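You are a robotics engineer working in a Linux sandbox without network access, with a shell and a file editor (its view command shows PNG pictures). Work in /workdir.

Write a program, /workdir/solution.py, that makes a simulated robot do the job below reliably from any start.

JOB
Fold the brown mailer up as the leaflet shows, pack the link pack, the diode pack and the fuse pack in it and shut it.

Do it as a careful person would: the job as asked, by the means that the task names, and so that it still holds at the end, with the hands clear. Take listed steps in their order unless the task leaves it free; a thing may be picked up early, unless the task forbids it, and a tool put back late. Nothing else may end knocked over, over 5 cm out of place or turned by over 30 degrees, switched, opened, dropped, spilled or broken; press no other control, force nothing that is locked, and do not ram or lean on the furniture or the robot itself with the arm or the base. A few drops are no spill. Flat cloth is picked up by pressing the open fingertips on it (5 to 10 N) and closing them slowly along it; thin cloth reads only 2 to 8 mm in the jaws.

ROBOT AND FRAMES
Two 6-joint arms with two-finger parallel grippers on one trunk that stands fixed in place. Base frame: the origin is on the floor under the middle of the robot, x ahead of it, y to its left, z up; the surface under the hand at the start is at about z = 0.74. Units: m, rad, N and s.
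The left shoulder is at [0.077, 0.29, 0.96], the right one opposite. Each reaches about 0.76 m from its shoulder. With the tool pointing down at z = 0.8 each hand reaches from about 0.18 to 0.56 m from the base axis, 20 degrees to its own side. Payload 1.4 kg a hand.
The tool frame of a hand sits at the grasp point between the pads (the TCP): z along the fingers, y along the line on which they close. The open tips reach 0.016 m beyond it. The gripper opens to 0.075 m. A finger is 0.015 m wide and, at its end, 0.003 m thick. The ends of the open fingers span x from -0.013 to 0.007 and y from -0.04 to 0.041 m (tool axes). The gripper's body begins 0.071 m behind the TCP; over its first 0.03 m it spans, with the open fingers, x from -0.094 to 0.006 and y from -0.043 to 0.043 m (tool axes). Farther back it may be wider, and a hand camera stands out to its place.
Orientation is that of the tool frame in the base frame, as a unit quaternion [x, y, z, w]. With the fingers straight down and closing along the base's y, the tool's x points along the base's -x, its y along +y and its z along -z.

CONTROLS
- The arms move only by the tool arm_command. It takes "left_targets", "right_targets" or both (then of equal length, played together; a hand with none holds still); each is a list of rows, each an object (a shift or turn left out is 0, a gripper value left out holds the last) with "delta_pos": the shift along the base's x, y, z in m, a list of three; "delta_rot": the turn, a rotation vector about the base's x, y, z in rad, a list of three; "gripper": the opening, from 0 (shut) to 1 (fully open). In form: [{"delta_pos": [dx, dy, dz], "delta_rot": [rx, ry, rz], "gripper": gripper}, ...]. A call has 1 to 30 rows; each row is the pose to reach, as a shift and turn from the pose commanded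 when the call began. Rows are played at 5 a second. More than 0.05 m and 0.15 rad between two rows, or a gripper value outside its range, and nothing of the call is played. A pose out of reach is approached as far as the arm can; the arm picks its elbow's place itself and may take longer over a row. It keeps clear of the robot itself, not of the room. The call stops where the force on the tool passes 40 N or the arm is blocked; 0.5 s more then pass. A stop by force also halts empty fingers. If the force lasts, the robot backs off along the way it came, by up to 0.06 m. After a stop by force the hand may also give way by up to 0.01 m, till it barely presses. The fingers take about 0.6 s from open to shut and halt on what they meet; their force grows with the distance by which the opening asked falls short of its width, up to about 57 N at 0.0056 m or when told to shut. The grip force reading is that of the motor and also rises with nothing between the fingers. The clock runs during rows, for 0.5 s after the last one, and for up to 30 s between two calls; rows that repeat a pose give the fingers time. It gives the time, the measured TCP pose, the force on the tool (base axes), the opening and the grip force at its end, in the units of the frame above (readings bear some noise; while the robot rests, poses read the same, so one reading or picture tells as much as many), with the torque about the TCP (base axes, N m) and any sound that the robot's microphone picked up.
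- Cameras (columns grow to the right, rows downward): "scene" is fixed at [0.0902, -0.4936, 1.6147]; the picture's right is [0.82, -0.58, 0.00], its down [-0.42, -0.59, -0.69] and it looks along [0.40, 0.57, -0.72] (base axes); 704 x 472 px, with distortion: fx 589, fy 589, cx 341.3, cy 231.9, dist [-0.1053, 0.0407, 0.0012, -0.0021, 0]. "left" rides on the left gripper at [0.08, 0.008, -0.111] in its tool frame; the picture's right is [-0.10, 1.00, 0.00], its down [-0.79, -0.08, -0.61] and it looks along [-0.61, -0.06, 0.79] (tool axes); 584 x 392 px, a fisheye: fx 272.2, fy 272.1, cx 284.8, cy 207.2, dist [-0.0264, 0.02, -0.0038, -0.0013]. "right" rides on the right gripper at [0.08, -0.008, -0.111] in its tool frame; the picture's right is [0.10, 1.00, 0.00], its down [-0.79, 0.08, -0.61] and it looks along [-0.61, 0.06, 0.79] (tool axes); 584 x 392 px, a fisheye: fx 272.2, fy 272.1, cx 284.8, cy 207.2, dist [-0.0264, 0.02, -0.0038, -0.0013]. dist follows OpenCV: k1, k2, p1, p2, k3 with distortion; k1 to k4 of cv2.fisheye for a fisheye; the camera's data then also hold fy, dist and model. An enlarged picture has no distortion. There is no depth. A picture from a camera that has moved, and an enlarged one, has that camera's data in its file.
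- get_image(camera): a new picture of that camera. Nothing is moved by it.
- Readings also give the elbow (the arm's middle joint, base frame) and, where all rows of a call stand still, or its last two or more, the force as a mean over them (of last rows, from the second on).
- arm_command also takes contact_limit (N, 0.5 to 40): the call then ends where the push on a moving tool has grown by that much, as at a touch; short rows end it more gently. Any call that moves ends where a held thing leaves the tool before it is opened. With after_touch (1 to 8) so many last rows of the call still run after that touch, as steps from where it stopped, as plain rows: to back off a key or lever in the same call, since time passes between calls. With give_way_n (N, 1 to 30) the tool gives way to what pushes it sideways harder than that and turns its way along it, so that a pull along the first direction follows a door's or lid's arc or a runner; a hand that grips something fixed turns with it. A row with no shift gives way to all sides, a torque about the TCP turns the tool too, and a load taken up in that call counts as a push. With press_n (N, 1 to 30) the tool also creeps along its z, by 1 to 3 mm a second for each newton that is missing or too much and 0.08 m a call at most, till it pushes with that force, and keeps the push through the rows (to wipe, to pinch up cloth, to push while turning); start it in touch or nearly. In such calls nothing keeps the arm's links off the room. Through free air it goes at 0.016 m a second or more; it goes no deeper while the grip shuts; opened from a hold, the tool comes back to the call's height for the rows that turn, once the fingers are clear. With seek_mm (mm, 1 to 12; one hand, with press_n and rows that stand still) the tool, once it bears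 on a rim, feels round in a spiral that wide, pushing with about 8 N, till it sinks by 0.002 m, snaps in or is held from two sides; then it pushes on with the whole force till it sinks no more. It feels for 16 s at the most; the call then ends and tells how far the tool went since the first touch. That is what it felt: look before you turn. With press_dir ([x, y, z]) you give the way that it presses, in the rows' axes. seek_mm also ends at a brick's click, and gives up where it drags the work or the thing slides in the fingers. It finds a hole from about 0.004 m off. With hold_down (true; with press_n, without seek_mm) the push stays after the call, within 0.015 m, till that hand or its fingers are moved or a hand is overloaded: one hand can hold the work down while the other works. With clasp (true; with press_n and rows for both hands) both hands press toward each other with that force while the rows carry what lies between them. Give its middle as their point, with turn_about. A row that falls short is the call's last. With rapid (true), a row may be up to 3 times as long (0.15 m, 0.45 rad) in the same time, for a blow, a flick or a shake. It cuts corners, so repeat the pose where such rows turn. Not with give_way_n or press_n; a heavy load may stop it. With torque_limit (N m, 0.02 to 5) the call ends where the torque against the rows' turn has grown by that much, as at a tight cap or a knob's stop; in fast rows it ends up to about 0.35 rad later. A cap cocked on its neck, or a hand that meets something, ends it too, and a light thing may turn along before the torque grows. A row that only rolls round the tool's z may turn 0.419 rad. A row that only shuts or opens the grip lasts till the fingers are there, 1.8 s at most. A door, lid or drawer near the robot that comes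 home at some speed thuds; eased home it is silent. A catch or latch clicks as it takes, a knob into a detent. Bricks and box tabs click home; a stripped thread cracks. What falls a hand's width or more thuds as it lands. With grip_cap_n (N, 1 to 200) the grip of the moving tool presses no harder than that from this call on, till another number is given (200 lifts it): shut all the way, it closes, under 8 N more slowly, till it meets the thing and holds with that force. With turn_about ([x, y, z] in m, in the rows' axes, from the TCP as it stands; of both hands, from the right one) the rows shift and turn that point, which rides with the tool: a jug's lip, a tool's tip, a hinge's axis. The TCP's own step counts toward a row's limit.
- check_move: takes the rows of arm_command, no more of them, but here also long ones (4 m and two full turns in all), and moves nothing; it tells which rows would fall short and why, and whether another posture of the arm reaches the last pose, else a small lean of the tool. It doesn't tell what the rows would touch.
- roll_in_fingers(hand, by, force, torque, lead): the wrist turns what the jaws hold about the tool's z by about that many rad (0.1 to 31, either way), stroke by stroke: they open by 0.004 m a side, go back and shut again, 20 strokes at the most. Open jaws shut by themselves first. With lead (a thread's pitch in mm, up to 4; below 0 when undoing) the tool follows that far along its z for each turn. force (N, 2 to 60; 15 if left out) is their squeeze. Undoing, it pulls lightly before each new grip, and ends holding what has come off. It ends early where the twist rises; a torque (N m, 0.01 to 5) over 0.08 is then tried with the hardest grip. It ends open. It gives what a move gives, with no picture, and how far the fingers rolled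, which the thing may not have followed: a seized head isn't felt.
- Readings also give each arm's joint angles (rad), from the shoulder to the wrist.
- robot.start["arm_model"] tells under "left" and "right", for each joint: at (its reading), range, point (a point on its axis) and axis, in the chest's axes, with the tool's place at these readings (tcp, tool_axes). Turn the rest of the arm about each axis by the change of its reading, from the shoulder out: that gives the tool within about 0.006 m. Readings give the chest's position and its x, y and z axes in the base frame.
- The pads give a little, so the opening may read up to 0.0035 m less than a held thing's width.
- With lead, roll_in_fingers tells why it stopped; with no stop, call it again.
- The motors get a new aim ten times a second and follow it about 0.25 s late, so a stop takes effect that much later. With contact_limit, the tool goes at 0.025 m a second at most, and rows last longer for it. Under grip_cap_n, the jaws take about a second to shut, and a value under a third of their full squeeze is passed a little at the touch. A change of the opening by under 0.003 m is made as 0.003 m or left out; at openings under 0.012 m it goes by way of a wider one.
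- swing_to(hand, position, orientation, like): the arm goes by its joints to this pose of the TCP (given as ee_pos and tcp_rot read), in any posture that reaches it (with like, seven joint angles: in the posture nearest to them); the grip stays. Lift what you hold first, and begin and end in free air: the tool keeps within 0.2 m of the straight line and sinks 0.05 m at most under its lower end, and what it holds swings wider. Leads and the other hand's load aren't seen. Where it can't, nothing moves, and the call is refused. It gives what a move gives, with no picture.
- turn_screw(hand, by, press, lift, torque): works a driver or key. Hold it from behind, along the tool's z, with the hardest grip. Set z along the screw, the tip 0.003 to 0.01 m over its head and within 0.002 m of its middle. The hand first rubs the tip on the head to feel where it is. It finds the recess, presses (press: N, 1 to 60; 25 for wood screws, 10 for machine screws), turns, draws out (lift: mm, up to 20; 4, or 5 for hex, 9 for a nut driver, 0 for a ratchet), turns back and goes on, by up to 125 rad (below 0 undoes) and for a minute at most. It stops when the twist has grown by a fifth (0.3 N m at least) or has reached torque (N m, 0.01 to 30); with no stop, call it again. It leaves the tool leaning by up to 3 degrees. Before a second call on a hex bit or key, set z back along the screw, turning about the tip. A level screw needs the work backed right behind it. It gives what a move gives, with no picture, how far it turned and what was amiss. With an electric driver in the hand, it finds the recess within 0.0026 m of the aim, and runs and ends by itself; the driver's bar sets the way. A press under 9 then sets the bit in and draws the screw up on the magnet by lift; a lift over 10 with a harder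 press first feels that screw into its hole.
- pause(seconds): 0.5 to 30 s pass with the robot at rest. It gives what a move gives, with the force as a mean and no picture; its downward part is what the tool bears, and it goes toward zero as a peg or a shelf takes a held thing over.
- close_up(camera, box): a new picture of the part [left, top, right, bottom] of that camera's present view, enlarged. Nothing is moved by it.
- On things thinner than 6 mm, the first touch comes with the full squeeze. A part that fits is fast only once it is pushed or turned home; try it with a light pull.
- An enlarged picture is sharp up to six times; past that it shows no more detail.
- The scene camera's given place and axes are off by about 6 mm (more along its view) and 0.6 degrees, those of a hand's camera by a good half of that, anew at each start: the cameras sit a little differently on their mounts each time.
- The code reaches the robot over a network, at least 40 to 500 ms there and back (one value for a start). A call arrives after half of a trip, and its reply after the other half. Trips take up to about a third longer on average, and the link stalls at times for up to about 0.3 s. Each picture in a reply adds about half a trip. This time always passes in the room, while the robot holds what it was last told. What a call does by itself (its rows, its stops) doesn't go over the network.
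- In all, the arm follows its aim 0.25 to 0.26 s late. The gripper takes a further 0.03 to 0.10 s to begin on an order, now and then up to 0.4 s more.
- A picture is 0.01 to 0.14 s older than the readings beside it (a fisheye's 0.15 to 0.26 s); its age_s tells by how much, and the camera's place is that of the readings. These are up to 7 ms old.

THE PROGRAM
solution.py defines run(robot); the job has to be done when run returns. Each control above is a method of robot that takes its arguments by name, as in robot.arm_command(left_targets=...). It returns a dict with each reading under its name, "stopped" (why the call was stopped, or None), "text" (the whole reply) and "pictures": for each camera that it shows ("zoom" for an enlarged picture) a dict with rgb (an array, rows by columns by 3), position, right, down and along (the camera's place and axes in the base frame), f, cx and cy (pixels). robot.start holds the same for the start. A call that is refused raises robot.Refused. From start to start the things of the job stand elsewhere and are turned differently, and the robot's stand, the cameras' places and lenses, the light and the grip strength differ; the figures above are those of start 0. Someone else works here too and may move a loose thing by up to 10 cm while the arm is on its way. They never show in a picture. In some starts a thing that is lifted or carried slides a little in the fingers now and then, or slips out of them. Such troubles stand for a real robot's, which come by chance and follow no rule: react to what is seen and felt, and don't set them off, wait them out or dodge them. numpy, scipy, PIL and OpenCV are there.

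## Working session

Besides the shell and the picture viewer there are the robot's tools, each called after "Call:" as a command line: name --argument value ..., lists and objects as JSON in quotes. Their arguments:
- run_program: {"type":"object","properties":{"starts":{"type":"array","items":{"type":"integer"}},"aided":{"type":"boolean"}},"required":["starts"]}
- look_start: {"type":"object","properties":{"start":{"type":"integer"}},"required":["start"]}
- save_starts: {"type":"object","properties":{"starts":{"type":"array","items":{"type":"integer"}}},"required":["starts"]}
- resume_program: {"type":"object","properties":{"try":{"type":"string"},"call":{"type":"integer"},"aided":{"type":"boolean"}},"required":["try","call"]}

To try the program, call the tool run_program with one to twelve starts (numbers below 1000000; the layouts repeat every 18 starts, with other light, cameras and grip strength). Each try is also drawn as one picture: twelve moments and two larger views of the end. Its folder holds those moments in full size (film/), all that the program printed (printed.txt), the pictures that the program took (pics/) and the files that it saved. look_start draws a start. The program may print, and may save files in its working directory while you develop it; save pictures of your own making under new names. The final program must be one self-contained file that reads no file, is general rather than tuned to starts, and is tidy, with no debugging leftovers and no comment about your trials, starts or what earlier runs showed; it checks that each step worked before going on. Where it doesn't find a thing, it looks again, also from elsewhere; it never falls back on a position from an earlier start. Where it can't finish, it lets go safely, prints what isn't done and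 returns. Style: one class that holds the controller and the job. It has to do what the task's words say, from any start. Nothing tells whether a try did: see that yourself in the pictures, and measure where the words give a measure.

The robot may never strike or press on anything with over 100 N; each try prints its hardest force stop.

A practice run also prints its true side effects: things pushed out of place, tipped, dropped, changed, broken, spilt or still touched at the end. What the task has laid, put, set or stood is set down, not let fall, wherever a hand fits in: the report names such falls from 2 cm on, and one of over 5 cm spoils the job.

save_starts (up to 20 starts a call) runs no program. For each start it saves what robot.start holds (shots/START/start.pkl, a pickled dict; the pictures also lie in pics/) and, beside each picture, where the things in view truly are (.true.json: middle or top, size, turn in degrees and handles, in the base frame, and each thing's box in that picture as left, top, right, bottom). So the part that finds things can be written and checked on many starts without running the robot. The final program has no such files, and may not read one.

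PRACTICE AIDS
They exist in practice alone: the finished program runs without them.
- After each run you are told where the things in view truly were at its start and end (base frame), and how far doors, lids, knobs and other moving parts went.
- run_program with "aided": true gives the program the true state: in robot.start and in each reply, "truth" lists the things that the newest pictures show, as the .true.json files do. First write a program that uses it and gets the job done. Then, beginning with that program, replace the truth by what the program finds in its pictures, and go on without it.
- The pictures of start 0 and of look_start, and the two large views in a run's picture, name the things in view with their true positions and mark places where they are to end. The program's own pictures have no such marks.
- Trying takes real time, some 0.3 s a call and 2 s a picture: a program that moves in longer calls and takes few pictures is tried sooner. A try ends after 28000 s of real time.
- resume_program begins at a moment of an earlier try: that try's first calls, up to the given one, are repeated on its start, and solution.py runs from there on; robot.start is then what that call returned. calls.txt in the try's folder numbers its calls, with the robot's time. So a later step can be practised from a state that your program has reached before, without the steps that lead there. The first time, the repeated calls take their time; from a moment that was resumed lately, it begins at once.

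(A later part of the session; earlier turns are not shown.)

```bash
cd /workdir; cat src/d_control.py src/e_seeing.py
```

```text
class Job:
    """The controller of both arms and the job's steps. A step that fails raises RuntimeError."""

    def __init__(self, robot):
        self.robot, self.reading = robot, robot.start
        self.state = np.zeros(UNKNOWNS)
        self.frame = self.site = on_table(.375, .045, 0)
        self.packs, self.obstacles, self.walls = {}, None, None
        self.holder, self.hold, self.hold_push, self.hold_lead = None, None, None, 0.
        self.mount = {hand: invert(self.read_pose(hand)) @ read_camera(robot.start['pictures'][hand]) for hand in HANDS}
        self.carrying = False
        self.heading = {hand: np.zeros(6) for hand in HANDS}
        self.forget_aims()

    # ------------------------------------------------------------------ controller

    def forget_aims(self):
        """Takes the arms to be aimed at where they are, as after a stop."""
        self.command = {hand: self.read_pose(hand) for hand in HANDS}
        self.servo_aim = {hand: self.read_joints(hand) for hand in HANDS}
        self.aim = {hand: self.true_joints(hand) for hand in HANDS}
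        self.wrench = {hand: np.zeros(6) for hand in HANDS}

    def read_pose(self, hand):
        return pose(self.reading[f'{hand}_ee_pos'], Rotation.from_quat(self.reading[f'{hand}_tcp_rot']).as_matrix())

    def read_joints(self, hand):
        return np.delete(self.reading[f'{hand}_joint angles'], 2)

    def gap(self, hand):
        return self.reading[f'{hand}_grip_width']

    def offsets(self, hand):
        return self.state[ARM[hand]][:6]

    def true_joints(self, hand, joints=None):
        """The joint readings, corrected for their offsets, sag and backlash."""
        joints = self.read_joints(hand) if joints is None else joints
        slack = BACKLASH * np.tanh((self.servo_aim[hand] - joints) / .004)
        return joints + self.offsets(hand) + sag(*forward(hand, joints)) - slack

    def for_arm(self, hand, T):
        """A base-frame pose as this arm, which stands a little off, has to be told it."""
        return invert(stand_of(hand, self.state[ARM[hand]])) @ T

    def local(self, hand, joints):
        """The tool pose at these joint angles, in the present frame as that hand sees it."""
        return sided(hand, invert(self.for_arm(hand, self.frame)) @ forward(hand, joints)[0])

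    def aimed(self, hand):
        return self.local(hand, self.aim[hand])

    def here(self, hand):
        return self.local(hand, self.true_joints(hand))

    def tip(self, hand, at=TIP):
        return apply(self.here(hand), at)

    def own_axes(self, hand):
        """Turns a vector from the hand's view of the present frame into the base frame."""
        return self.frame[:3, :3] * [1, SIGN[hand], 1]

    def needed_force(self, hand):
        """The push that would bring the fingertips to where they are aimed."""
        T, points, axes = forward(hand, self.aim[hand])
        levers = np.cross(axes, apply(T, TIP) - points) @ self.own_axes(hand)
        lag = apply(self.aimed(hand), TIP) - self.tip(hand)
        return self.wrench[hand][:3] @ self.own_axes(hand) + np.linalg.solve(levers.T @ (levers / SERVO[:, None]), lag)

    def servo_pose(self, hand, joints, wrench):
        """The pose to command so that the soft arm comes to these joint angles while it pushes with this wrench."""
        T, points, axes = forward(hand, joints)
        self.heading[hand] = np.clip(self.heading[hand] + (joints - self.aim[hand]) / .002, -1, 1)
        torque = np.cross(axes, apply(T, TIP) - points) @ wrench[:3] + axes @ wrench[3:]
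        lead = (FRICTION + BACKLASH) * self.heading[hand] - BIAS + torque / SERVO - sag(T, points, axes)
        self.aim[hand], self.wrench[hand] = joints, wrench
        self.servo_aim[hand] = np.clip(joints - self.offsets(hand) + lead, LOWEST + .01, HIGHEST - .01)
        return forward(hand, self.servo_aim[hand])[0]

    def waypoint(self, hand, key):
        """Base-frame pose, joint angles, jaw opening and wrench of a key; see move."""
        T, gap, push = (*key, None, None)[:3] if isinstance(key, tuple) else (key, None, None)
        wanted = self.for_arm(hand, self.frame @ sided(hand, T))
        joints = nearest_joints(hand, wanted)
        T = forward(hand, joints)[0]
        if steps_between(T, wanted, .006, .25) > 1:
            raise RuntimeError(f'the {hand} hand cannot reach that far')
        if push is None:
            return T, joints, gap, None
        force, torque = np.r_[push, 0, 0, 0][:6].reshape(2, 3) @ self.own_axes(hand).T
        return T, joints, gap, np.r_[force, SIGN[hand] * torque]

    def move(self, keys, step=.012, angle=.08, hold=0, by_joints=False, **options):
        """Moves each hand in `keys` through its list of keys; both lists are played together.

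        A key is a pose, or a tuple of pose, jaw opening and push (a force at the tips, perhaps with a torque); what
        is left out stays as it was. step and angle (rad) bound each row, and hold repeats the last row.
        """
        paths = {hand: [self.waypoint(hand, key) for key in (path if isinstance(path, list) else [path])]
                 for hand, path in keys.items()}
        rows, stations = [], list(zip(*paths.values()))
        for index, goals in enumerate(stations, 1):
            legs, count = {}, 1
            for hand, (T, joints, gap, wrench) in zip(paths, goals):
                here, before = forward(hand, self.aim[hand])[0], self.wrench[hand]
                change = np.zeros(6) if wrench is None else wrench - before
                count = max(count, steps_between(here, T, step, angle), np.linalg.norm(change[:3]) / 4)
                legs[hand] = (here @ pose(TIP), T @ pose(TIP), self.aim[hand], joints, before, change, gap)
            shares = np.linspace(0, 1, int(np.ceil(count - 1e-6)) + 1)[1:]
            if index == len(stations) and step >= .02:
                shares = np.r_[shares[:-1], 1 - .25 * shares[0], 1]
            for share in shares:
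                rows.append({})
                for hand, (A, B, first, last, before, change, gap) in legs.items():
                    joints, margin = inverse(hand, blend(A, B, share) @ pose(-TIP))
                    if by_joints or margin < .05:
                        joints = first + share * (last - first)
                    T = self.servo_pose(hand, joints, before + share * change)
                    rows[-1][hand] = (off_deck(T, max(gap or 0, self.gap(hand))), gap)
        self.play(rows + rows[-1:] * hold, options)

    def reachable(self, hand, T):
        """Whether a base-frame pose is in easy reach, with the wrist clear of walls, cards and the robot's deck."""
        joints, margin = inverse(hand, self.for_arm(hand, T))
        body = np.vstack([apply(T, [[.09, 0, -.12], [-.06, 0, -.08]]), forward(hand, joints)[1][3:]])
        return (margin > .05 and joints[2] < 2.7 and not on_grid(self.walls, body).any()
                and (np.maximum(body[:, 0] - .2, body[:, 2] - .905) > 0).all())

    def travel(self, keys, **options):
        """A quick move through free air."""
        self.move(keys, step=.04, angle=.13, by_joints=True, **options)

    def play(self, rows, options):
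        """Sends rows of commanded poses and jaw openings, in as many calls as they need.

        Card that slides off a fingertip slackens both arms, and ends the call if one is running. The aims are then
        taken up again.
        """
        interruptions = 0
        while rows:
            last, sent, done = dict(self.command), [], 0
            while done < len(rows) and len(sent) < 30:
                size = max(steps_between(last[hand], T, .049, .149) for hand, (T, _) in rows[done].items())
                share = 1 / max(1, np.ceil(size))
                last.update({hand: blend(last[hand], T, share) for hand, (T, _) in rows[done].items()})
                sent.append((done, {hand: self.row(hand, last[hand], gap) for hand, (_, gap) in rows[done].items()}))
                done += int(share == 1)
            if_slack = {hand: moved_alike(self.read_pose(hand), self.command[hand], last[hand]) for hand in HANDS}
            targets = {f'{hand}_targets': [row[hand] for _, row in sent] for hand in rows[0]}
            self.reading = self.robot.arm_command(**targets, **options)
            stop = self.reading['stopped']
            if not stop:
                self.command, rows = last, rows[done:]
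                if self.misfit(last) > self.misfit(if_slack) + .04:
                    self.command = if_slack
                    self.play([{hand: (T, None) for hand, T in last.items()}], {})
                continue
            interruptions += 1
            if 'left the tool' not in stop or self.carrying or interruptions > 4:
                self.forget_aims()
                raise RuntimeError(stop)
            self.command = {hand: self.read_pose(hand) for hand in HANDS}
            for hand in set(HANDS) - set(rows[0]):
                self.play([{hand: (last[hand], None)}], {})
            row = re.search(r'row (\d+)', stop)
            rows = rows[sent[min(int(row[1]), len(sent)) - 1 if row else -1][0]:]

    def misfit(self, commands):
        """How badly (rad) the torques of the arms' big motors fit these commanded poses."""
        total = 0
        for hand, command in commands.items():
            joints = self.read_joints(hand)
            T, points, axes = forward(hand, joints)
            torque = (np.cross(axes, T[:3, 3] - points) @ self.reading[f'{hand}_contact_force']
                      + axes @ self.reading[f'{hand}_wrist_torque'])
            total += np.linalg.norm((inverse(hand, command)[0] - joints + torque / SERVO + 3 * BIAS)[:3])
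        return total

    def row(self, hand, T, gap):
        start = self.command[hand]
        row = dict(delta_pos=(T[:3, 3] - start[:3, 3]).tolist(),
                   delta_rot=to_vector(T[:3, :3] @ start[:3, :3].T).tolist())
        return row if gap is None else dict(row, gripper=min(1., float(gap) / JAWS))

    def wait(self, seconds):
        self.reading = self.robot.pause(seconds=seconds)

    # ------------------------------------------------------------------ seeing

    def view(self, hand):
        """A new picture of a hand's camera, with what is needed to place it."""
        picture = self.robot.get_image(camera=hand)['pictures'][hand]
        joints = inverse(hand, read_camera(picture) @ invert(self.mount[hand]))[0]
        return dict(prepare(picture), hand=hand, mount=self.mount[hand],
                    joints=self.true_joints(hand, joints) - self.offsets(hand))

    def mailer(self):
        return on_table(*self.state[PLACE])

    def bend(self, crease):
        return self.state[BENDS][CREASES.index(crease)]

    def assume(self, angles):
        self.state[BENDS][[CREASES.index(crease) for crease in angles]] = list(angles.values())

    def survey(self):
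        """Finds the flat blank, calibrates both arms on it from several sides, and maps the table."""
        spread = np.r_[.03, .03, 6, np.full(len(CREASES), .5), ARM_SPREAD, ARM_SPREAD]
        for _ in range(3):
            views = []
            for x, y, z, *turned in SURVEY:
                self.travel({hand: (upright([x, y, z], *turned), 0) for hand in HANDS}, hold=2)
                views += [self.view(hand) for hand in HANDS]
            start = np.zeros(UNKNOWNS)
            start[PLACE] = find_blank(views, start)
            state, _, agree, in_sight = fit(views, start, spread, REACHES)
            if (agree.sum(1) >= .6 * in_sight.sum(1)).all():
                break
        else:
            raise RuntimeError('the flat blank was not found')
        self.state, self.frame = state, on_table(*state[PLACE])
        for hand in HANDS:
            self.aim[hand] = self.aim[hand] + self.offsets(hand)
        self.packs = {name: find_pack(views, state, name) for name in PACKS}
        obstacles = find_obstacles(views, state, [pack for pack in self.packs.values() if pack])
        self.obstacles = obstacles.astype(np.float32)
        self.walls = grown(cv2.erode(self.obstacles * (GRID[..., 0] > .25), np.ones((11, 11))), .06)

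    def rest(self, *hands):
        """Brings hands to where they are out of the way and see the mailer."""
        self.frame = self.site
        self.travel({hand: (REST, 0, SLACK) for hand in hands}, hold=2)
        for hand in hands:
            aimed, here = (forward(hand, joints)[0] for joints in (self.aim[hand], self.true_joints(hand)))
            if steps_between(shifted(aimed, z=.004), here, .009, .08) > 1:
                # In free air, such an error means that an earlier command fell short.
                self.command[hand] = moved_alike(self.command[hand], shifted(aimed, z=.004), here)
                self.travel({hand: REST}, hold=2)
        self.frame = self.mailer()

    def look(self, *hands, expected=()):
        self.rest(*hands)
        self.locate([self.view(hand) for hand in hands], dict(expected))
        if self.holder:
            self.straighten()

    def locate(self, views, expected):
        """Finds the mailer and its creases' angles anew; expected gives those that a step has changed."""
        state, self.agreement = refit(views, self.state, expected)
        if self.agreement < .6:
            raise RuntimeError('the mailer was not recognised')
        self.state = state
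        self.frame = self.mailer()
```

```bash
cd /workdir; cat src/g_fold.py
```

```text
    # ------------------------------------------------------------------ folding

    def grip(self, hand, T):
        """Shuts the jaws on a panel's faces."""
        self.move({hand: (T, 0)}, hold=3, grip_cap_n=200)
        if self.gap(hand) < .0007:
            raise RuntimeError('the grip missed the card')

    def pin(self, hand, T, force, gap=0.):
        """Holds the floor down with the fingertips."""
        self.move({hand: [(shifted(T, z=.03), gap), shifted(T, z=.008), shifted(T, z=.004), (T, gap, -2 * Z),
                          (T, gap, -force * Z)]}, step=.02, grip_cap_n=20)

    def unpin(self, hand):
        T = self.here(hand)
        self.move({hand: [(T, None, SLACK), shifted(T, z=.088)]}, step=.03, angle=.13)

    def withdraw(self, hand):
        """Lets go and backs a hand out along its fingers and up."""
        T = self.here(hand)
        gap = min(JAWS, max(.025, self.gap(hand) + .012))
        self.move({hand: [(T, gap, SLACK)] * 4 + [backed(T, .03), shifted(backed(T, .04), z=.06)]}, step=.015, hold=2)

    def off_site(self, site):
        """How far the mailer's flap ends lie from where they would be at this site."""
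        ends = [[0, .2, 0], [0, -.2, 0]]
        return np.linalg.norm(apply(self.mailer(), ends) - apply(site, ends), axis=1).max()

    def bring(self):
        """Draws the blank to the work site with the fingertips of both hands."""
        for attempt in range(6):
            if self.off_site(self.site) < .011 + .002 * attempt:
                return
            start, self.frame = self.mailer(), pose([0, 0, TABLE])
            x = .088 if min(start[0, 3], self.site[0, 3]) < .36 else 0
            points = {hand: [apply(invert(self.frame) @ T, [x, k * .135, CARD]) * [1, k, 1] for T in (start, self.site)]
                      for hand, k in SIGN.items()}
            keys = {hand: upright(first, 0, 5) for hand, (first, _) in points.items()}
            self.travel({hand: (shifted(T, z=.07), 0) for hand, T in keys.items()}, hold=2)
            self.locate([self.view(hand) for hand in HANDS], {})
            if self.off_site(start) < .008:
                self.frame = pose([0, 0, TABLE])
                self.drag(keys, {hand: last - first for hand, (first, last) in points.items()}, 9, 2.5)
                self.state[PLACE] = place_of(self.site)
                self.look(*HANDS)
        if self.off_site(self.site) > .022:
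            raise RuntimeError('the blank would not slide into reach')

    def pinch_up(self, hand, toe, outward, width, turned, roll):
        """Sets one fingertip down behind a crease, takes the panel's edge with the other and rolls the panel up."""
        toe, side = np.array(toe), -np.sign(upright(toe, *turned)[:3, 1] @ outward)
        edge = toe @ outward + width

        def rolled(angle, gap=JAWS):
            R = turn(np.cross(outward, Z), angle)
            return pose(toe - R @ toe, R) @ upright(toe, *turned, finger_tip(side, gap + .002))

        self.travel({hand: (shifted(rolled(4), z=.04), JAWS)})
        self.move({hand: shifted(rolled(4), z=.008)})
        self.move({hand: [(rolled(4), JAWS, -2 * Z)] * 2 + [(rolled(4), JAWS, -14 * Z)]}, step=.004)
        toe[:2] = self.tip(hand, finger_tip(side, JAWS + .002))[:2]
        width = edge - toe @ outward
        gap = min(JAWS, width + .009)
        self.move({hand: [(rolled(4, gap), gap), rolled(1, gap), rolled(-2.5, gap)]}, hold=1, grip_cap_n=20)
        short = to_vector(self.here(hand)[:3, :3] @ self.aimed(hand)[:3, :3].T) @ np.cross(outward, Z) / DEG
        flat = -2.5 - np.clip(short, 0, 3)
        self.move({hand: [(rolled(flat, gap), gap, -18 * Z), (rolled(flat, width), 0)]}, hold=2, grip_cap_n=10)
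        # The outer finger slides up to the edge as its load goes over to the other one.
        self.move({hand: [rolled(angle, width) for angle in np.linspace(flat, 5, 11)]})
        self.move({hand: [rolled(angle, self.gap(hand)) for angle in np.linspace(12, roll, 4)]}, hold=3, grip_cap_n=15)
        self.move({hand: [(rolled(roll), JAWS, -10 * Z)] * 3 + [(rolled(30), JAWS, SLACK), shifted(rolled(24), z=.006),
                                                               shifted(rolled(24), z=.045)]}, step=.02)

    def lift_flap(self, hand):
        self.pinch_up(hand, [-.008, .171, CARD], Y, .0665, (0, 10, 0), 48)
        self.look(hand, expected={f'{hand} inner': 20})

    def lift_front(self):
        self.pinch_up(RIGHT, [-.052, .06, CARD], -X, .069, (-90, 0, -20), 44)
        self.look(RIGHT, expected={'front': 17})

    def raise_front(self):
        """Bends the front wall far over, so that it springs back to upright."""
        lean = np.interp(self.mailer()[0, 3], [.34, .37], [2, 20])
        start = shifted(front_push(17, lean)[0], -.013)
        holder = upright([.04, .045, CARD], -90, 0, -36)
        self.travel({RIGHT: (shifted(start, z=.06), JAWS), LEFT: (shifted(holder, z=.06), .0225)})
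        self.pin(LEFT, holder, 25, .0225)
        self.move({RIGHT: creeping(start)}, step=.02)
        self.move({RIGHT: [front_push(angle, lean) for angle in (17, 30, 45, 60, 75, 90, 105, 120)]}, step=.007)
        for last, angle in ((120, 137), (137, 151), (151, 151)):
            force = turn(Y, angle - last) @ self.needed_force(RIGHT) + turn(Y, angle) @ Z * .08 * (angle - last)
            self.move({RIGHT: (front_push(angle)[0], .045, force * min(1, 13 / np.linalg.norm(force)))}, .006, hold=1)
        self.wait(10)
        easing = [(*front_push(angle)[:2], share * front_push(angle)[2])
                  for angle, share in ((135, .6), (120, .4), (100, .1), (75, 0))]
        self.move({RIGHT: easing + [shifted(backed(easing[-1][0], .04), z=.01)]}, step=.015)
        self.unpin(LEFT)
        self.look(*HANDS, expected={'front': 88, 'left front ear': -14, 'right front ear': -14})

    def raise_back(self):
        """Lifts the blank by its front wall, takes the right wing and stands the back wall and lid up by it."""
        fork, pin = wing_fork(), upright([-.008, 0, CARD], -90, 10, -16)
        self.travel({RIGHT: (shifted(fork, 0, .06, .06), .06), LEFT: (shifted(front_grip(), z=.05), .045)})
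        self.move({LEFT: front_grip()}, step=.025)
        self.grip(LEFT, front_grip())
        self.move({LEFT: [front_grip(5), front_grip(17)],
                   RIGHT: [shifted(fork, 0, .06, .03), shifted(fork, 0, .055, .005)]}, step=.015, hold=1)
        self.move({RIGHT: fork}, step=.015)
        raised = [wing_grip(12, 27, .178, .11, 86), wing_grip(27, 22, .178, .11, 100)]
        self.move({LEFT: [front_grip(8.5), front_grip()], RIGHT: raised}, step=.015, hold=1)
        self.grip(RIGHT, raised[-1])
        self.move({LEFT: [(front_grip(), .0225)] * 3 + [shifted(front_grip(), z=.045), (shifted(pin, z=.085), 0)]},
                  step=.025)
        self.pin(LEFT, pin, 16)
        self.locate([self.view(LEFT)], {'back': 22, 'lid': 4, 'right wing': 22})
        tip = self.tip(RIGHT)
        at = (.0565 + np.hypot(tip[0] - .0565, tip[2]), .092 + (tip[1] - .092) / np.cos(22 * DEG), 100)
        self.move({RIGHT: [(wing_grip(back, wing, *at), 0, turn(Y, -back) @ [-.5, 0, .7 + .024 * back])
                           for back, wing in ((40, 20), (60, 15), (82, 7))]}, hold=1)
        lag = np.clip(self.aimed(RIGHT)[0, 3] - self.here(RIGHT)[0, 3] - .003, -.01, 0)
        self.move({RIGHT: (shifted(wing_grip(83, 7, *at), lag), 0, [-3, 0, -11])})
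        self.unpin(LEFT)
        self.travel({LEFT: upright([-.04, .2, .12], -60, 10, -25)})
        self.holder, self.hold, self.hold_push, self.hold_lead = RIGHT, wing_grip(88, 4, *at), np.array([-3, 0, -14]), lag
        self.steady()
        self.look(LEFT, expected={'back': 86, 'lid': 2, 'right wing': 4})

    def steady(self):
        """Has the holding hand press the mailer on the table, where the mailer now is."""
        self.move({self.holder: (shifted(self.hold, self.hold_lead), 0, self.hold_push)}, hold=1)

    def straighten(self):
        """Moves the holding hand so that the back wall, as last seen, comes upright."""
        error = self.bend('back') - 87.5
        if abs(error) > 1.5 and min(self.bend(f'{hand} top') for hand in HANDS) < 60:
            self.hold_lead = np.clip(self.hold_lead + .0008 * error, -.016, .006)
        self.steady()

    def shift_tray(self):
        """Carries the mailer, by its lid and its front wall, to where its sides can be reached."""
        self.site = on_table(TRAY_X, self.site[1, 3], 0)
        holder, hand = self.holder, OTHER[self.holder]
        for attempt in range(3):
            if self.off_site(self.site) < .016 + .004 * attempt:
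                return
            T, held = self.grip_front(hand), shifted(self.hold, self.hold_lead)
            way = invert(self.mailer()) @ shifted(self.site, .003)
            self.move({hand: [(T, 0, [3, 0, -1]), sided(hand, way) @ T],
                       holder: [(held, 0, [-3, 0, -4]), sided(holder, way) @ held]}, step=.008, hold=1)
            self.state[PLACE] = place_of(self.site)
            self.frame = self.mailer()
            self.steady()
            self.release(hand, T)
            self.look(hand)

    def fold_back_ear(self, hand):
        def key(angle, effort=1.):
            T, axes = back_ear_push(angle)
            return T, 0, effort * axes[:, 2] * (.4 + .016 * angle)

        start = key(-24)[0]
        self.travel({hand: (shifted(start, -.01, .045, .05), 0)})
        self.move({hand: [shifted(start, 0, .03, .02), start]}, step=.025)
        self.move({hand: [key(angle) for angle in np.linspace(-10, 140, 10)]}, step=.01, angle=.12, hold=15)
        self.move({hand: [key(120, .4), key(95, 0), key(70, 0), shifted(key(70)[0], 0, .05, .06)]}, step=.02, angle=.14)
        self.look(hand, expected={f'{hand} back ear': 84})

    def fold_front_ear(self, hand):
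        T = front_ear_grip(32)[0]
        start = shifted(T, *apply(front_ear_grip(-8)[0], TIP) - apply(T, TIP))
        self.travel({hand: (shifted(start, z=.06), .041)})
        self.move({hand: start}, step=.02)
        self.move({hand: [(start, .015), (blend(start, T, .5), 0)]})
        self.grip(hand, T)
        self.move({hand: [front_ear_grip(angle) for angle in np.linspace(40, 150, 7)]}, angle=.13, hold=20)
        end = front_ear_grip(88, 0)
        self.move({hand: [front_ear_grip(120, .4), end] + [(end[0], .019)] * 2 + [shifted(end[0], z=.045)]},
                  step=.02, angle=.14)
        self.assume({f'{hand} front ear': 85})
        self.look(hand)

    def take_hold(self, hand, T, push, lead=0.):
        """Presses the mailer down with a hand that has gripped it, and has the other hand let go."""
        other, keys = self.holder, {hand: (shifted(T, lead), 0, push)}
        if other:
            keys[other] = (self.here(other), 0, SLACK)
        self.move(keys)
        held, self.holder, self.hold, self.hold_push, self.hold_lead = self.hold, hand, T, np.array(push), lead
        if other:
            self.release(other, held)
            self.look(other)

    def release(self, hand, held):
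        """Opens a holding hand and takes it off the lid or the front wall."""
        T, on_lid = self.here(hand), apply(held, TIP)[0] > 0
        self.move({hand: [(T, 0, SLACK)] + [(T, .035)] * 3 + [shifted(T, 0, .055 * on_lid, .08)]}, step=.025)

    def lid_grip(self, x, y, heading):
        """Grip on the lid as it now stands, over the wing."""
        return face_grip(panel('lid', back=self.bend('back'), lid=self.bend('lid')), x, y, -heading)

    def take_lid(self, hand):
        T = self.lid_grip(.162, .083, 122)
        self.travel({hand: [(shifted(T, -.04, .06, .09), .055), shifted(T, 0, .055, .08)]})
        self.move({hand: [backed(T, .02), T]}, step=.025)
        self.grip(hand, T)
        self.take_hold(hand, wing_grip(88, 0, .162, .083, 122), [-3, 0, -18], -.001)

    def roll_side(self, hand):
        """Raises a side wall, from wherever it stands, rolls its flap over the ears and locks it."""
        outer = self.bend(f'{hand} outer')
        heading = outer + self.bend(f'{hand} top') + self.bend(f'{hand} inner')
        if heading < 125:
            self.push_flap(hand, outer, heading)
        else:
            self.push_outer_wall(hand)
        self.lock_side(hand)

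    def push_flap(self, hand, outer, heading):
        """Raises a side wall by its flap, first by the flap's edge and then on its face."""
        def ahead(path):
            return [(max(outer, at[0]), *at[1:]) for at in path if at[1] > heading - 4]

        if heading < 60:
            start = flap_edge_push(outer, heading, np.interp(heading, [22, 58], [22, 28]), .016)
        else:
            start = flap_face_push(outer, heading, .044, 32, 0, 0)[0]
        start = shifted(start, y=.011 + .0001 * heading * (heading > 30))
        self.travel({hand: (shifted(start, 0, -.005 * (heading < 30), .05), 0)})
        self.move({hand: [shifted(start, z=.015), start]}, step=.015)
        keys = [(flap_edge_push(*at), 0, [0, -1.4, .7])
                for at in ahead([(0, 22, 23, .016), (8, 38, 25, .018), (22, 58, 28, .02)])]
        keys += [flap_face_push(*at) for at in ahead([(40, 82, .044, 32, 0, 1.1), (58, 106, .042, 34, .02, 1.2)])]
        if keys:
            self.move({hand: keys}, step=.01)
            if (self.tip(hand) - apply(self.aimed(hand), TIP))[1] > .008:
                # The wall bears on an ear's corner: leaning the back wall out lifts the corner.
                self.hold_lead += .003
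                self.steady()
        self.move({hand: [flap_face_push(76, 130, .042, 30, .06, 1.2), flap_face_push(88, 152, .043, 26, JAWS, 1.3)]}, .01)
        self.move({hand: flap_pinch(175, .036, 26)}, step=.006, hold=2, grip_cap_n=12)
        self.move({hand: flap_pinch(192, .036, 24)}, step=.004)

    def push_outer_wall(self, hand):
        """Stands up a side wall that has sprung back, with the inner finger over its bent flap."""
        def key(y, z, gap, force):
            return astride([.021, y, z], 44, -30, finger_tip(-1, gap)), gap, -force * Y

        self.travel({hand: key(.125, .14, JAWS, 0)})
        self.move({hand: [key(.125, .092, JAWS, 0), key(.115, .082, JAWS, 0)]}, step=.025)
        self.move({hand: [key(.085, .08, JAWS, 1), key(.055, .083, JAWS, 2.5), key(.072, .074, .044, 3.5)]},
                  step=.006, hold=2, grip_cap_n=12)

    def lock_side(self, hand):
        """Pinches the inner wall against the outer one and presses them down till the tabs click."""
        self.move({hand: [flap_pinch(208, .036, 22), flap_pinch(220, .037, 19), flap_pinch(232, .038, 15)]}, step=.004)
        T, _, force = flap_pinch(255, .041, 4)
        self.move({hand: (T, .0165, force)}, step=.006)
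        self.move({hand: palm_press(.026, 0, 0)}, hold=4)
        if not .006 < self.gap(hand) < .022:
            raise RuntimeError('the inner wall did not come down inside the ears')
        # A light squeeze lets the pads slide, so that the gripper's body bears on the wall.
        for force, squeeze in ((10, 7), (16, 6), (21, 6), (21, 3.5), (21, 11), (23, 5)):
            self.move({hand: palm_press(.011, 0, force)}, step=.006, hold=3, grip_cap_n=squeeze)
            if 'click' in self.reading['text']:
                break
        self.move({hand: palm_press(.008, .018, 19)}, hold=4, grip_cap_n=20)
        T = palm_press(.012, 0, 0)[0]
        self.move({hand: [(T, .026, SLACK), shifted(T, z=.02), shifted(T, z=.085)]}, step=.025, hold=1)
        self.assume({f'{hand} front ear': 88, f'{hand} back ear': 88, **sprung_side(hand)})
        self.look(hand, expected=dict.fromkeys(sprung_side(hand), 90))

    def let_go(self):
        hand, self.holder = self.holder, None
        self.release(hand, self.hold)
        self.look(hand)

    def sweep(self, hand, push_at, force_at, stages, seconds, holder_push=None):
        """Pushes a flap through its arc in stages, correcting for how far the fingertips trail at each."""
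        lead = np.zeros(3)
        for stage, (first, last) in enumerate(zip(stages, stages[1:]), 2):
            angles = np.linspace(first, last, int((last - first) / 14) + 2)[1:]
            keys = {hand: [(shifted(T, *axes @ lead), 0, axes[:, 2] * force_at(angle))
                           for angle, (T, axes) in zip(angles, map(push_at, angles))]}
            if holder_push:
                keys[self.holder] = [(self.hold, 0, self.hold_push + holder_push(angle)) for angle in angles]
            self.move(keys, step=.011, angle=.12, hold=int(5 * seconds) * (last == stages[-1]))
            T, axes = push_at(last)
            lead = np.clip(lead + .8 * axes.T @ (apply(T, TIP) - self.tip(hand)), -.015, .015)

    def ease_off(self, hand, push_at, forces, away):
        """Lets a flap spring back against the fingertips and takes them away."""
        keys = [(push_at(angle)[0], 0, push_at(angle)[1][:, 2] * force) for angle, force in forces]
        self.move({hand: keys + [shifted(keys[-1][0], *away)]}, step=.02, angle=.14)

    def take_lid_high(self, hand):
        steep, T = (self.lid_grip(.188, .081, heading) for heading in (130, 116))
        self.travel({hand: [(shifted(steep, -.08, .09, .04), .045), shifted(steep, 0, .085, .04)]})
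        self.move({hand: [backed(T, .02), T]}, step=.025)
        self.grip(hand, T)
        self.take_hold(hand, wing_grip(88, 0, .188, .081, 116), [0, 0, -12])

    def grip_front(self, hand):
        T = panel('front', front=self.bend('front')) @ invert(panel('front', front=90)) @ FRONT_HOLD
        self.travel({hand: (shifted(T, z=.06), .034)})
        self.move({hand: T}, step=.02)
        self.grip(hand, T)
        return T

    def take_front(self, hand):
        self.take_hold(hand, self.grip_front(hand), [0, 0, -8])

    def fold_tuck(self, hand):
        start = shifted(tuck_push(0)[0], .022)
        self.travel({hand: [(shifted(start, -.05, .12), 0), shifted(start, 0, .09, .01)]})
        self.move({hand: start}, step=.025)
        self.sweep(hand, tuck_push, lambda angle: np.interp(angle, [0, 15, 45, 90, 130], [.6, 1.9, 3, 3.9, 4.6]),
                   (0, 40, 75, 105, 126, 126), 5, lambda angle: np.interp(angle, [0, 20, 60, 120], [0, 2, 2.5, 0]) * X)
        self.ease_off(hand, tuck_push, ((105, 1.5), (80, 0), (55, 0)), (-.01, .115, 0))
        self.look(hand, expected={'tuck': 78})

    def fold_wing(self, hand):
        def push_at(angle):
            return wing_push(angle, lid_give)

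        lid_give = 0 if apply(self.hold, TIP)[0] > 0 else 8
        start = shifted(push_at(0)[0], .018)
        self.travel({hand: (shifted(start, 0, .04, .03), 0)})
        self.move({hand: start}, step=.025)
        self.sweep(hand, push_at, lambda angle: .5 + .015 * angle, (0, 70, 125, 155), 3.5)
        self.ease_off(hand, push_at, ((130, .8), (100, 0), (70, 0)), (-.03, .05, .02))
        self.look(hand, expected={f'{hand} wing': 90})

    def shut(self, hand):
        """Pinches the tuck flap to the lid, leads it in behind the front wall and presses the lid down."""
        lead = np.zeros(3)

        def stage(keys, gain=.8, **options):
            self.move({hand: [(shifted(T, *lead), gap, push) for T, gap, push in keys]}, **options)
            lead[:] = np.clip(lead + gain * (apply(keys[-1][0], TIP) - self.tip(hand)), -.015, .015)

        start, gap, _ = tuck_pinch(0, 66, .042, -5, 40, 0, .06)
        self.travel({hand: [(shifted(start, -.05, .04, .03), gap), shifted(start, z=.015)]})
        stage([tuck_pinch(0, 80, .042, -5, 40, 0, .058), tuck_pinch(3, 97, .04, -5, 39, 1, .054),
               tuck_pinch(6, 110, .038, -5, 38, 1.5, .046)], step=.007, grip_cap_n=14)
        stage([tuck_pinch(9, 118, .037, -5, 37, 1.5), tuck_pinch(13, 122, .036, -5, 36, 2)], step=.006, hold=1)
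        stage([tuck_pinch(24, 122, .036, -3, 30, 2), tuck_pinch(36, 122, .036, 5, 24, 2)], step=.009)
        stage([tuck_pinch(46, 122, .036, 15, 20, 1.5), tuck_pinch(56, 121, .036, 24, 18, 1.5)], step=.009)
        stage([tuck_pinch(68, 118, .036, 32, 18, 1.5)], gain=.5, step=.008)
        stage([lid_press(69, 26, 2, .032, .046), lid_press(71, 15, 2.5, .028, .055), lid_press(75, 4, 3, .026, .06)],
              gain=0, step=.006)
        stage([lid_press(83, -4, 4, .025, .06), lid_press(92, -8, 6, .024, .06), lid_press(92, -8, 10, .024, .06)],
              step=.008, hold=2)
        self.wait(12)
        self.unpin(hand)
        self.look(*HANDS, expected={'lid': 90, 'tuck': 90, 'left wing': 90, 'right wing': 90})

    # ------------------------------------------------------------------ the job

    def recover(self, expected=()):
        """After a mishap: renews the hold on the mailer, takes the free hands away and looks."""
        self.carrying, self.frame = False, self.mailer()
        if self.holder:
            self.steady()
        free = [hand for hand in HANDS if hand != self.holder]
        for hand in free:
            self.withdraw(hand)
        self.look(*free, expected=expected)

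    def until_bent(self, crease, angle, step, *arguments):
        """Repeats a step till the crease is seen to stay bent by this angle."""
        for _ in range(4):
            if self.bend(crease) >= angle:
                return
            try:
                step(*arguments)
            except RuntimeError as error:
                print(f'Trying the {crease} again: {error}')
                self.recover(sprung_side(crease.split()[0]) if crease.endswith('top') else {crease: angle + 15})
        if self.bend(crease) < angle:
            raise RuntimeError(f'the {crease} would not stay folded')

    def fold_ears(self, hand):
        self.until_bent(f'{hand} back ear', 60, self.fold_back_ear, hand)
        self.until_bent(f'{hand} front ear', 60, self.fold_front_ear, hand)

    def steps(self):
        return [('find the blank', [self.survey]),
                ('make room', [self.clear_site]),
                ('bring the blank', [self.bring]),
                ('lift the left flap', [self.until_bent, 'left inner', 12, self.lift_flap, LEFT]),
                ('lift the right flap', [self.until_bent, 'right inner', 12, self.lift_flap, RIGHT]),
                ('lift the front', [self.until_bent, 'front', 12, self.lift_front]),
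                ('raise the front', [self.until_bent, 'front', 75, self.raise_front]),
                ('raise the back', [self.raise_back]),
                ('take lid left', [self.take_lid, LEFT]),
                ('shift', [self.shift_tray]),
                ('right ears', [self.fold_ears, RIGHT]),
                ('right side', [self.until_bent, 'right top', 60, self.roll_side, RIGHT]),
                ('take lid right', [self.take_lid, RIGHT]),
                ('shift again', [self.shift_tray]),
                ('left ears', [self.fold_ears, LEFT]),
                ('left side', [self.until_bent, 'left top', 60, self.roll_side, LEFT]),
                ('let go', [self.let_go]),
                *((f'pack the {name}', [self.pack, name]) for name in PACKS),
                ('take lid high', [self.take_lid_high, LEFT]),
                ('tuck', [self.until_bent, 'tuck', 50, self.fold_tuck, RIGHT]),
                ('right wing', [self.until_bent, 'right wing', 60, self.fold_wing, RIGHT]),
                ('take front', [self.take_front, RIGHT]),
                ('left wing', [self.until_bent, 'left wing', 60, self.fold_wing, LEFT]),
                ('let go front', [self.let_go]),
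                ('shut', [self.shut, LEFT])]

    def stand_down(self):
        """Lets go of whatever the hands hold and takes them out of the way."""
        self.carrying, self.frame = False, self.mailer()
        for hand in sorted(HANDS, key=lambda hand: hand == self.holder):
            try:
                self.withdraw(hand)
                self.rest(hand)
            except (RuntimeError, self.robot.Refused) as error:
                print(f'The {hand} hand is not clear: {error}')

    def run(self):
        steps = self.steps()
        for done, (name, (step, *arguments)) in enumerate(steps):
            try:
                step(*arguments)
            except (RuntimeError, self.robot.Refused) as error:
                print(f'Stopped: {error}. Not done: ' + ', '.join(name for name, _ in steps[done:]))
                self.stand_down()
                return


def run(robot):
    Job(robot).run()
```

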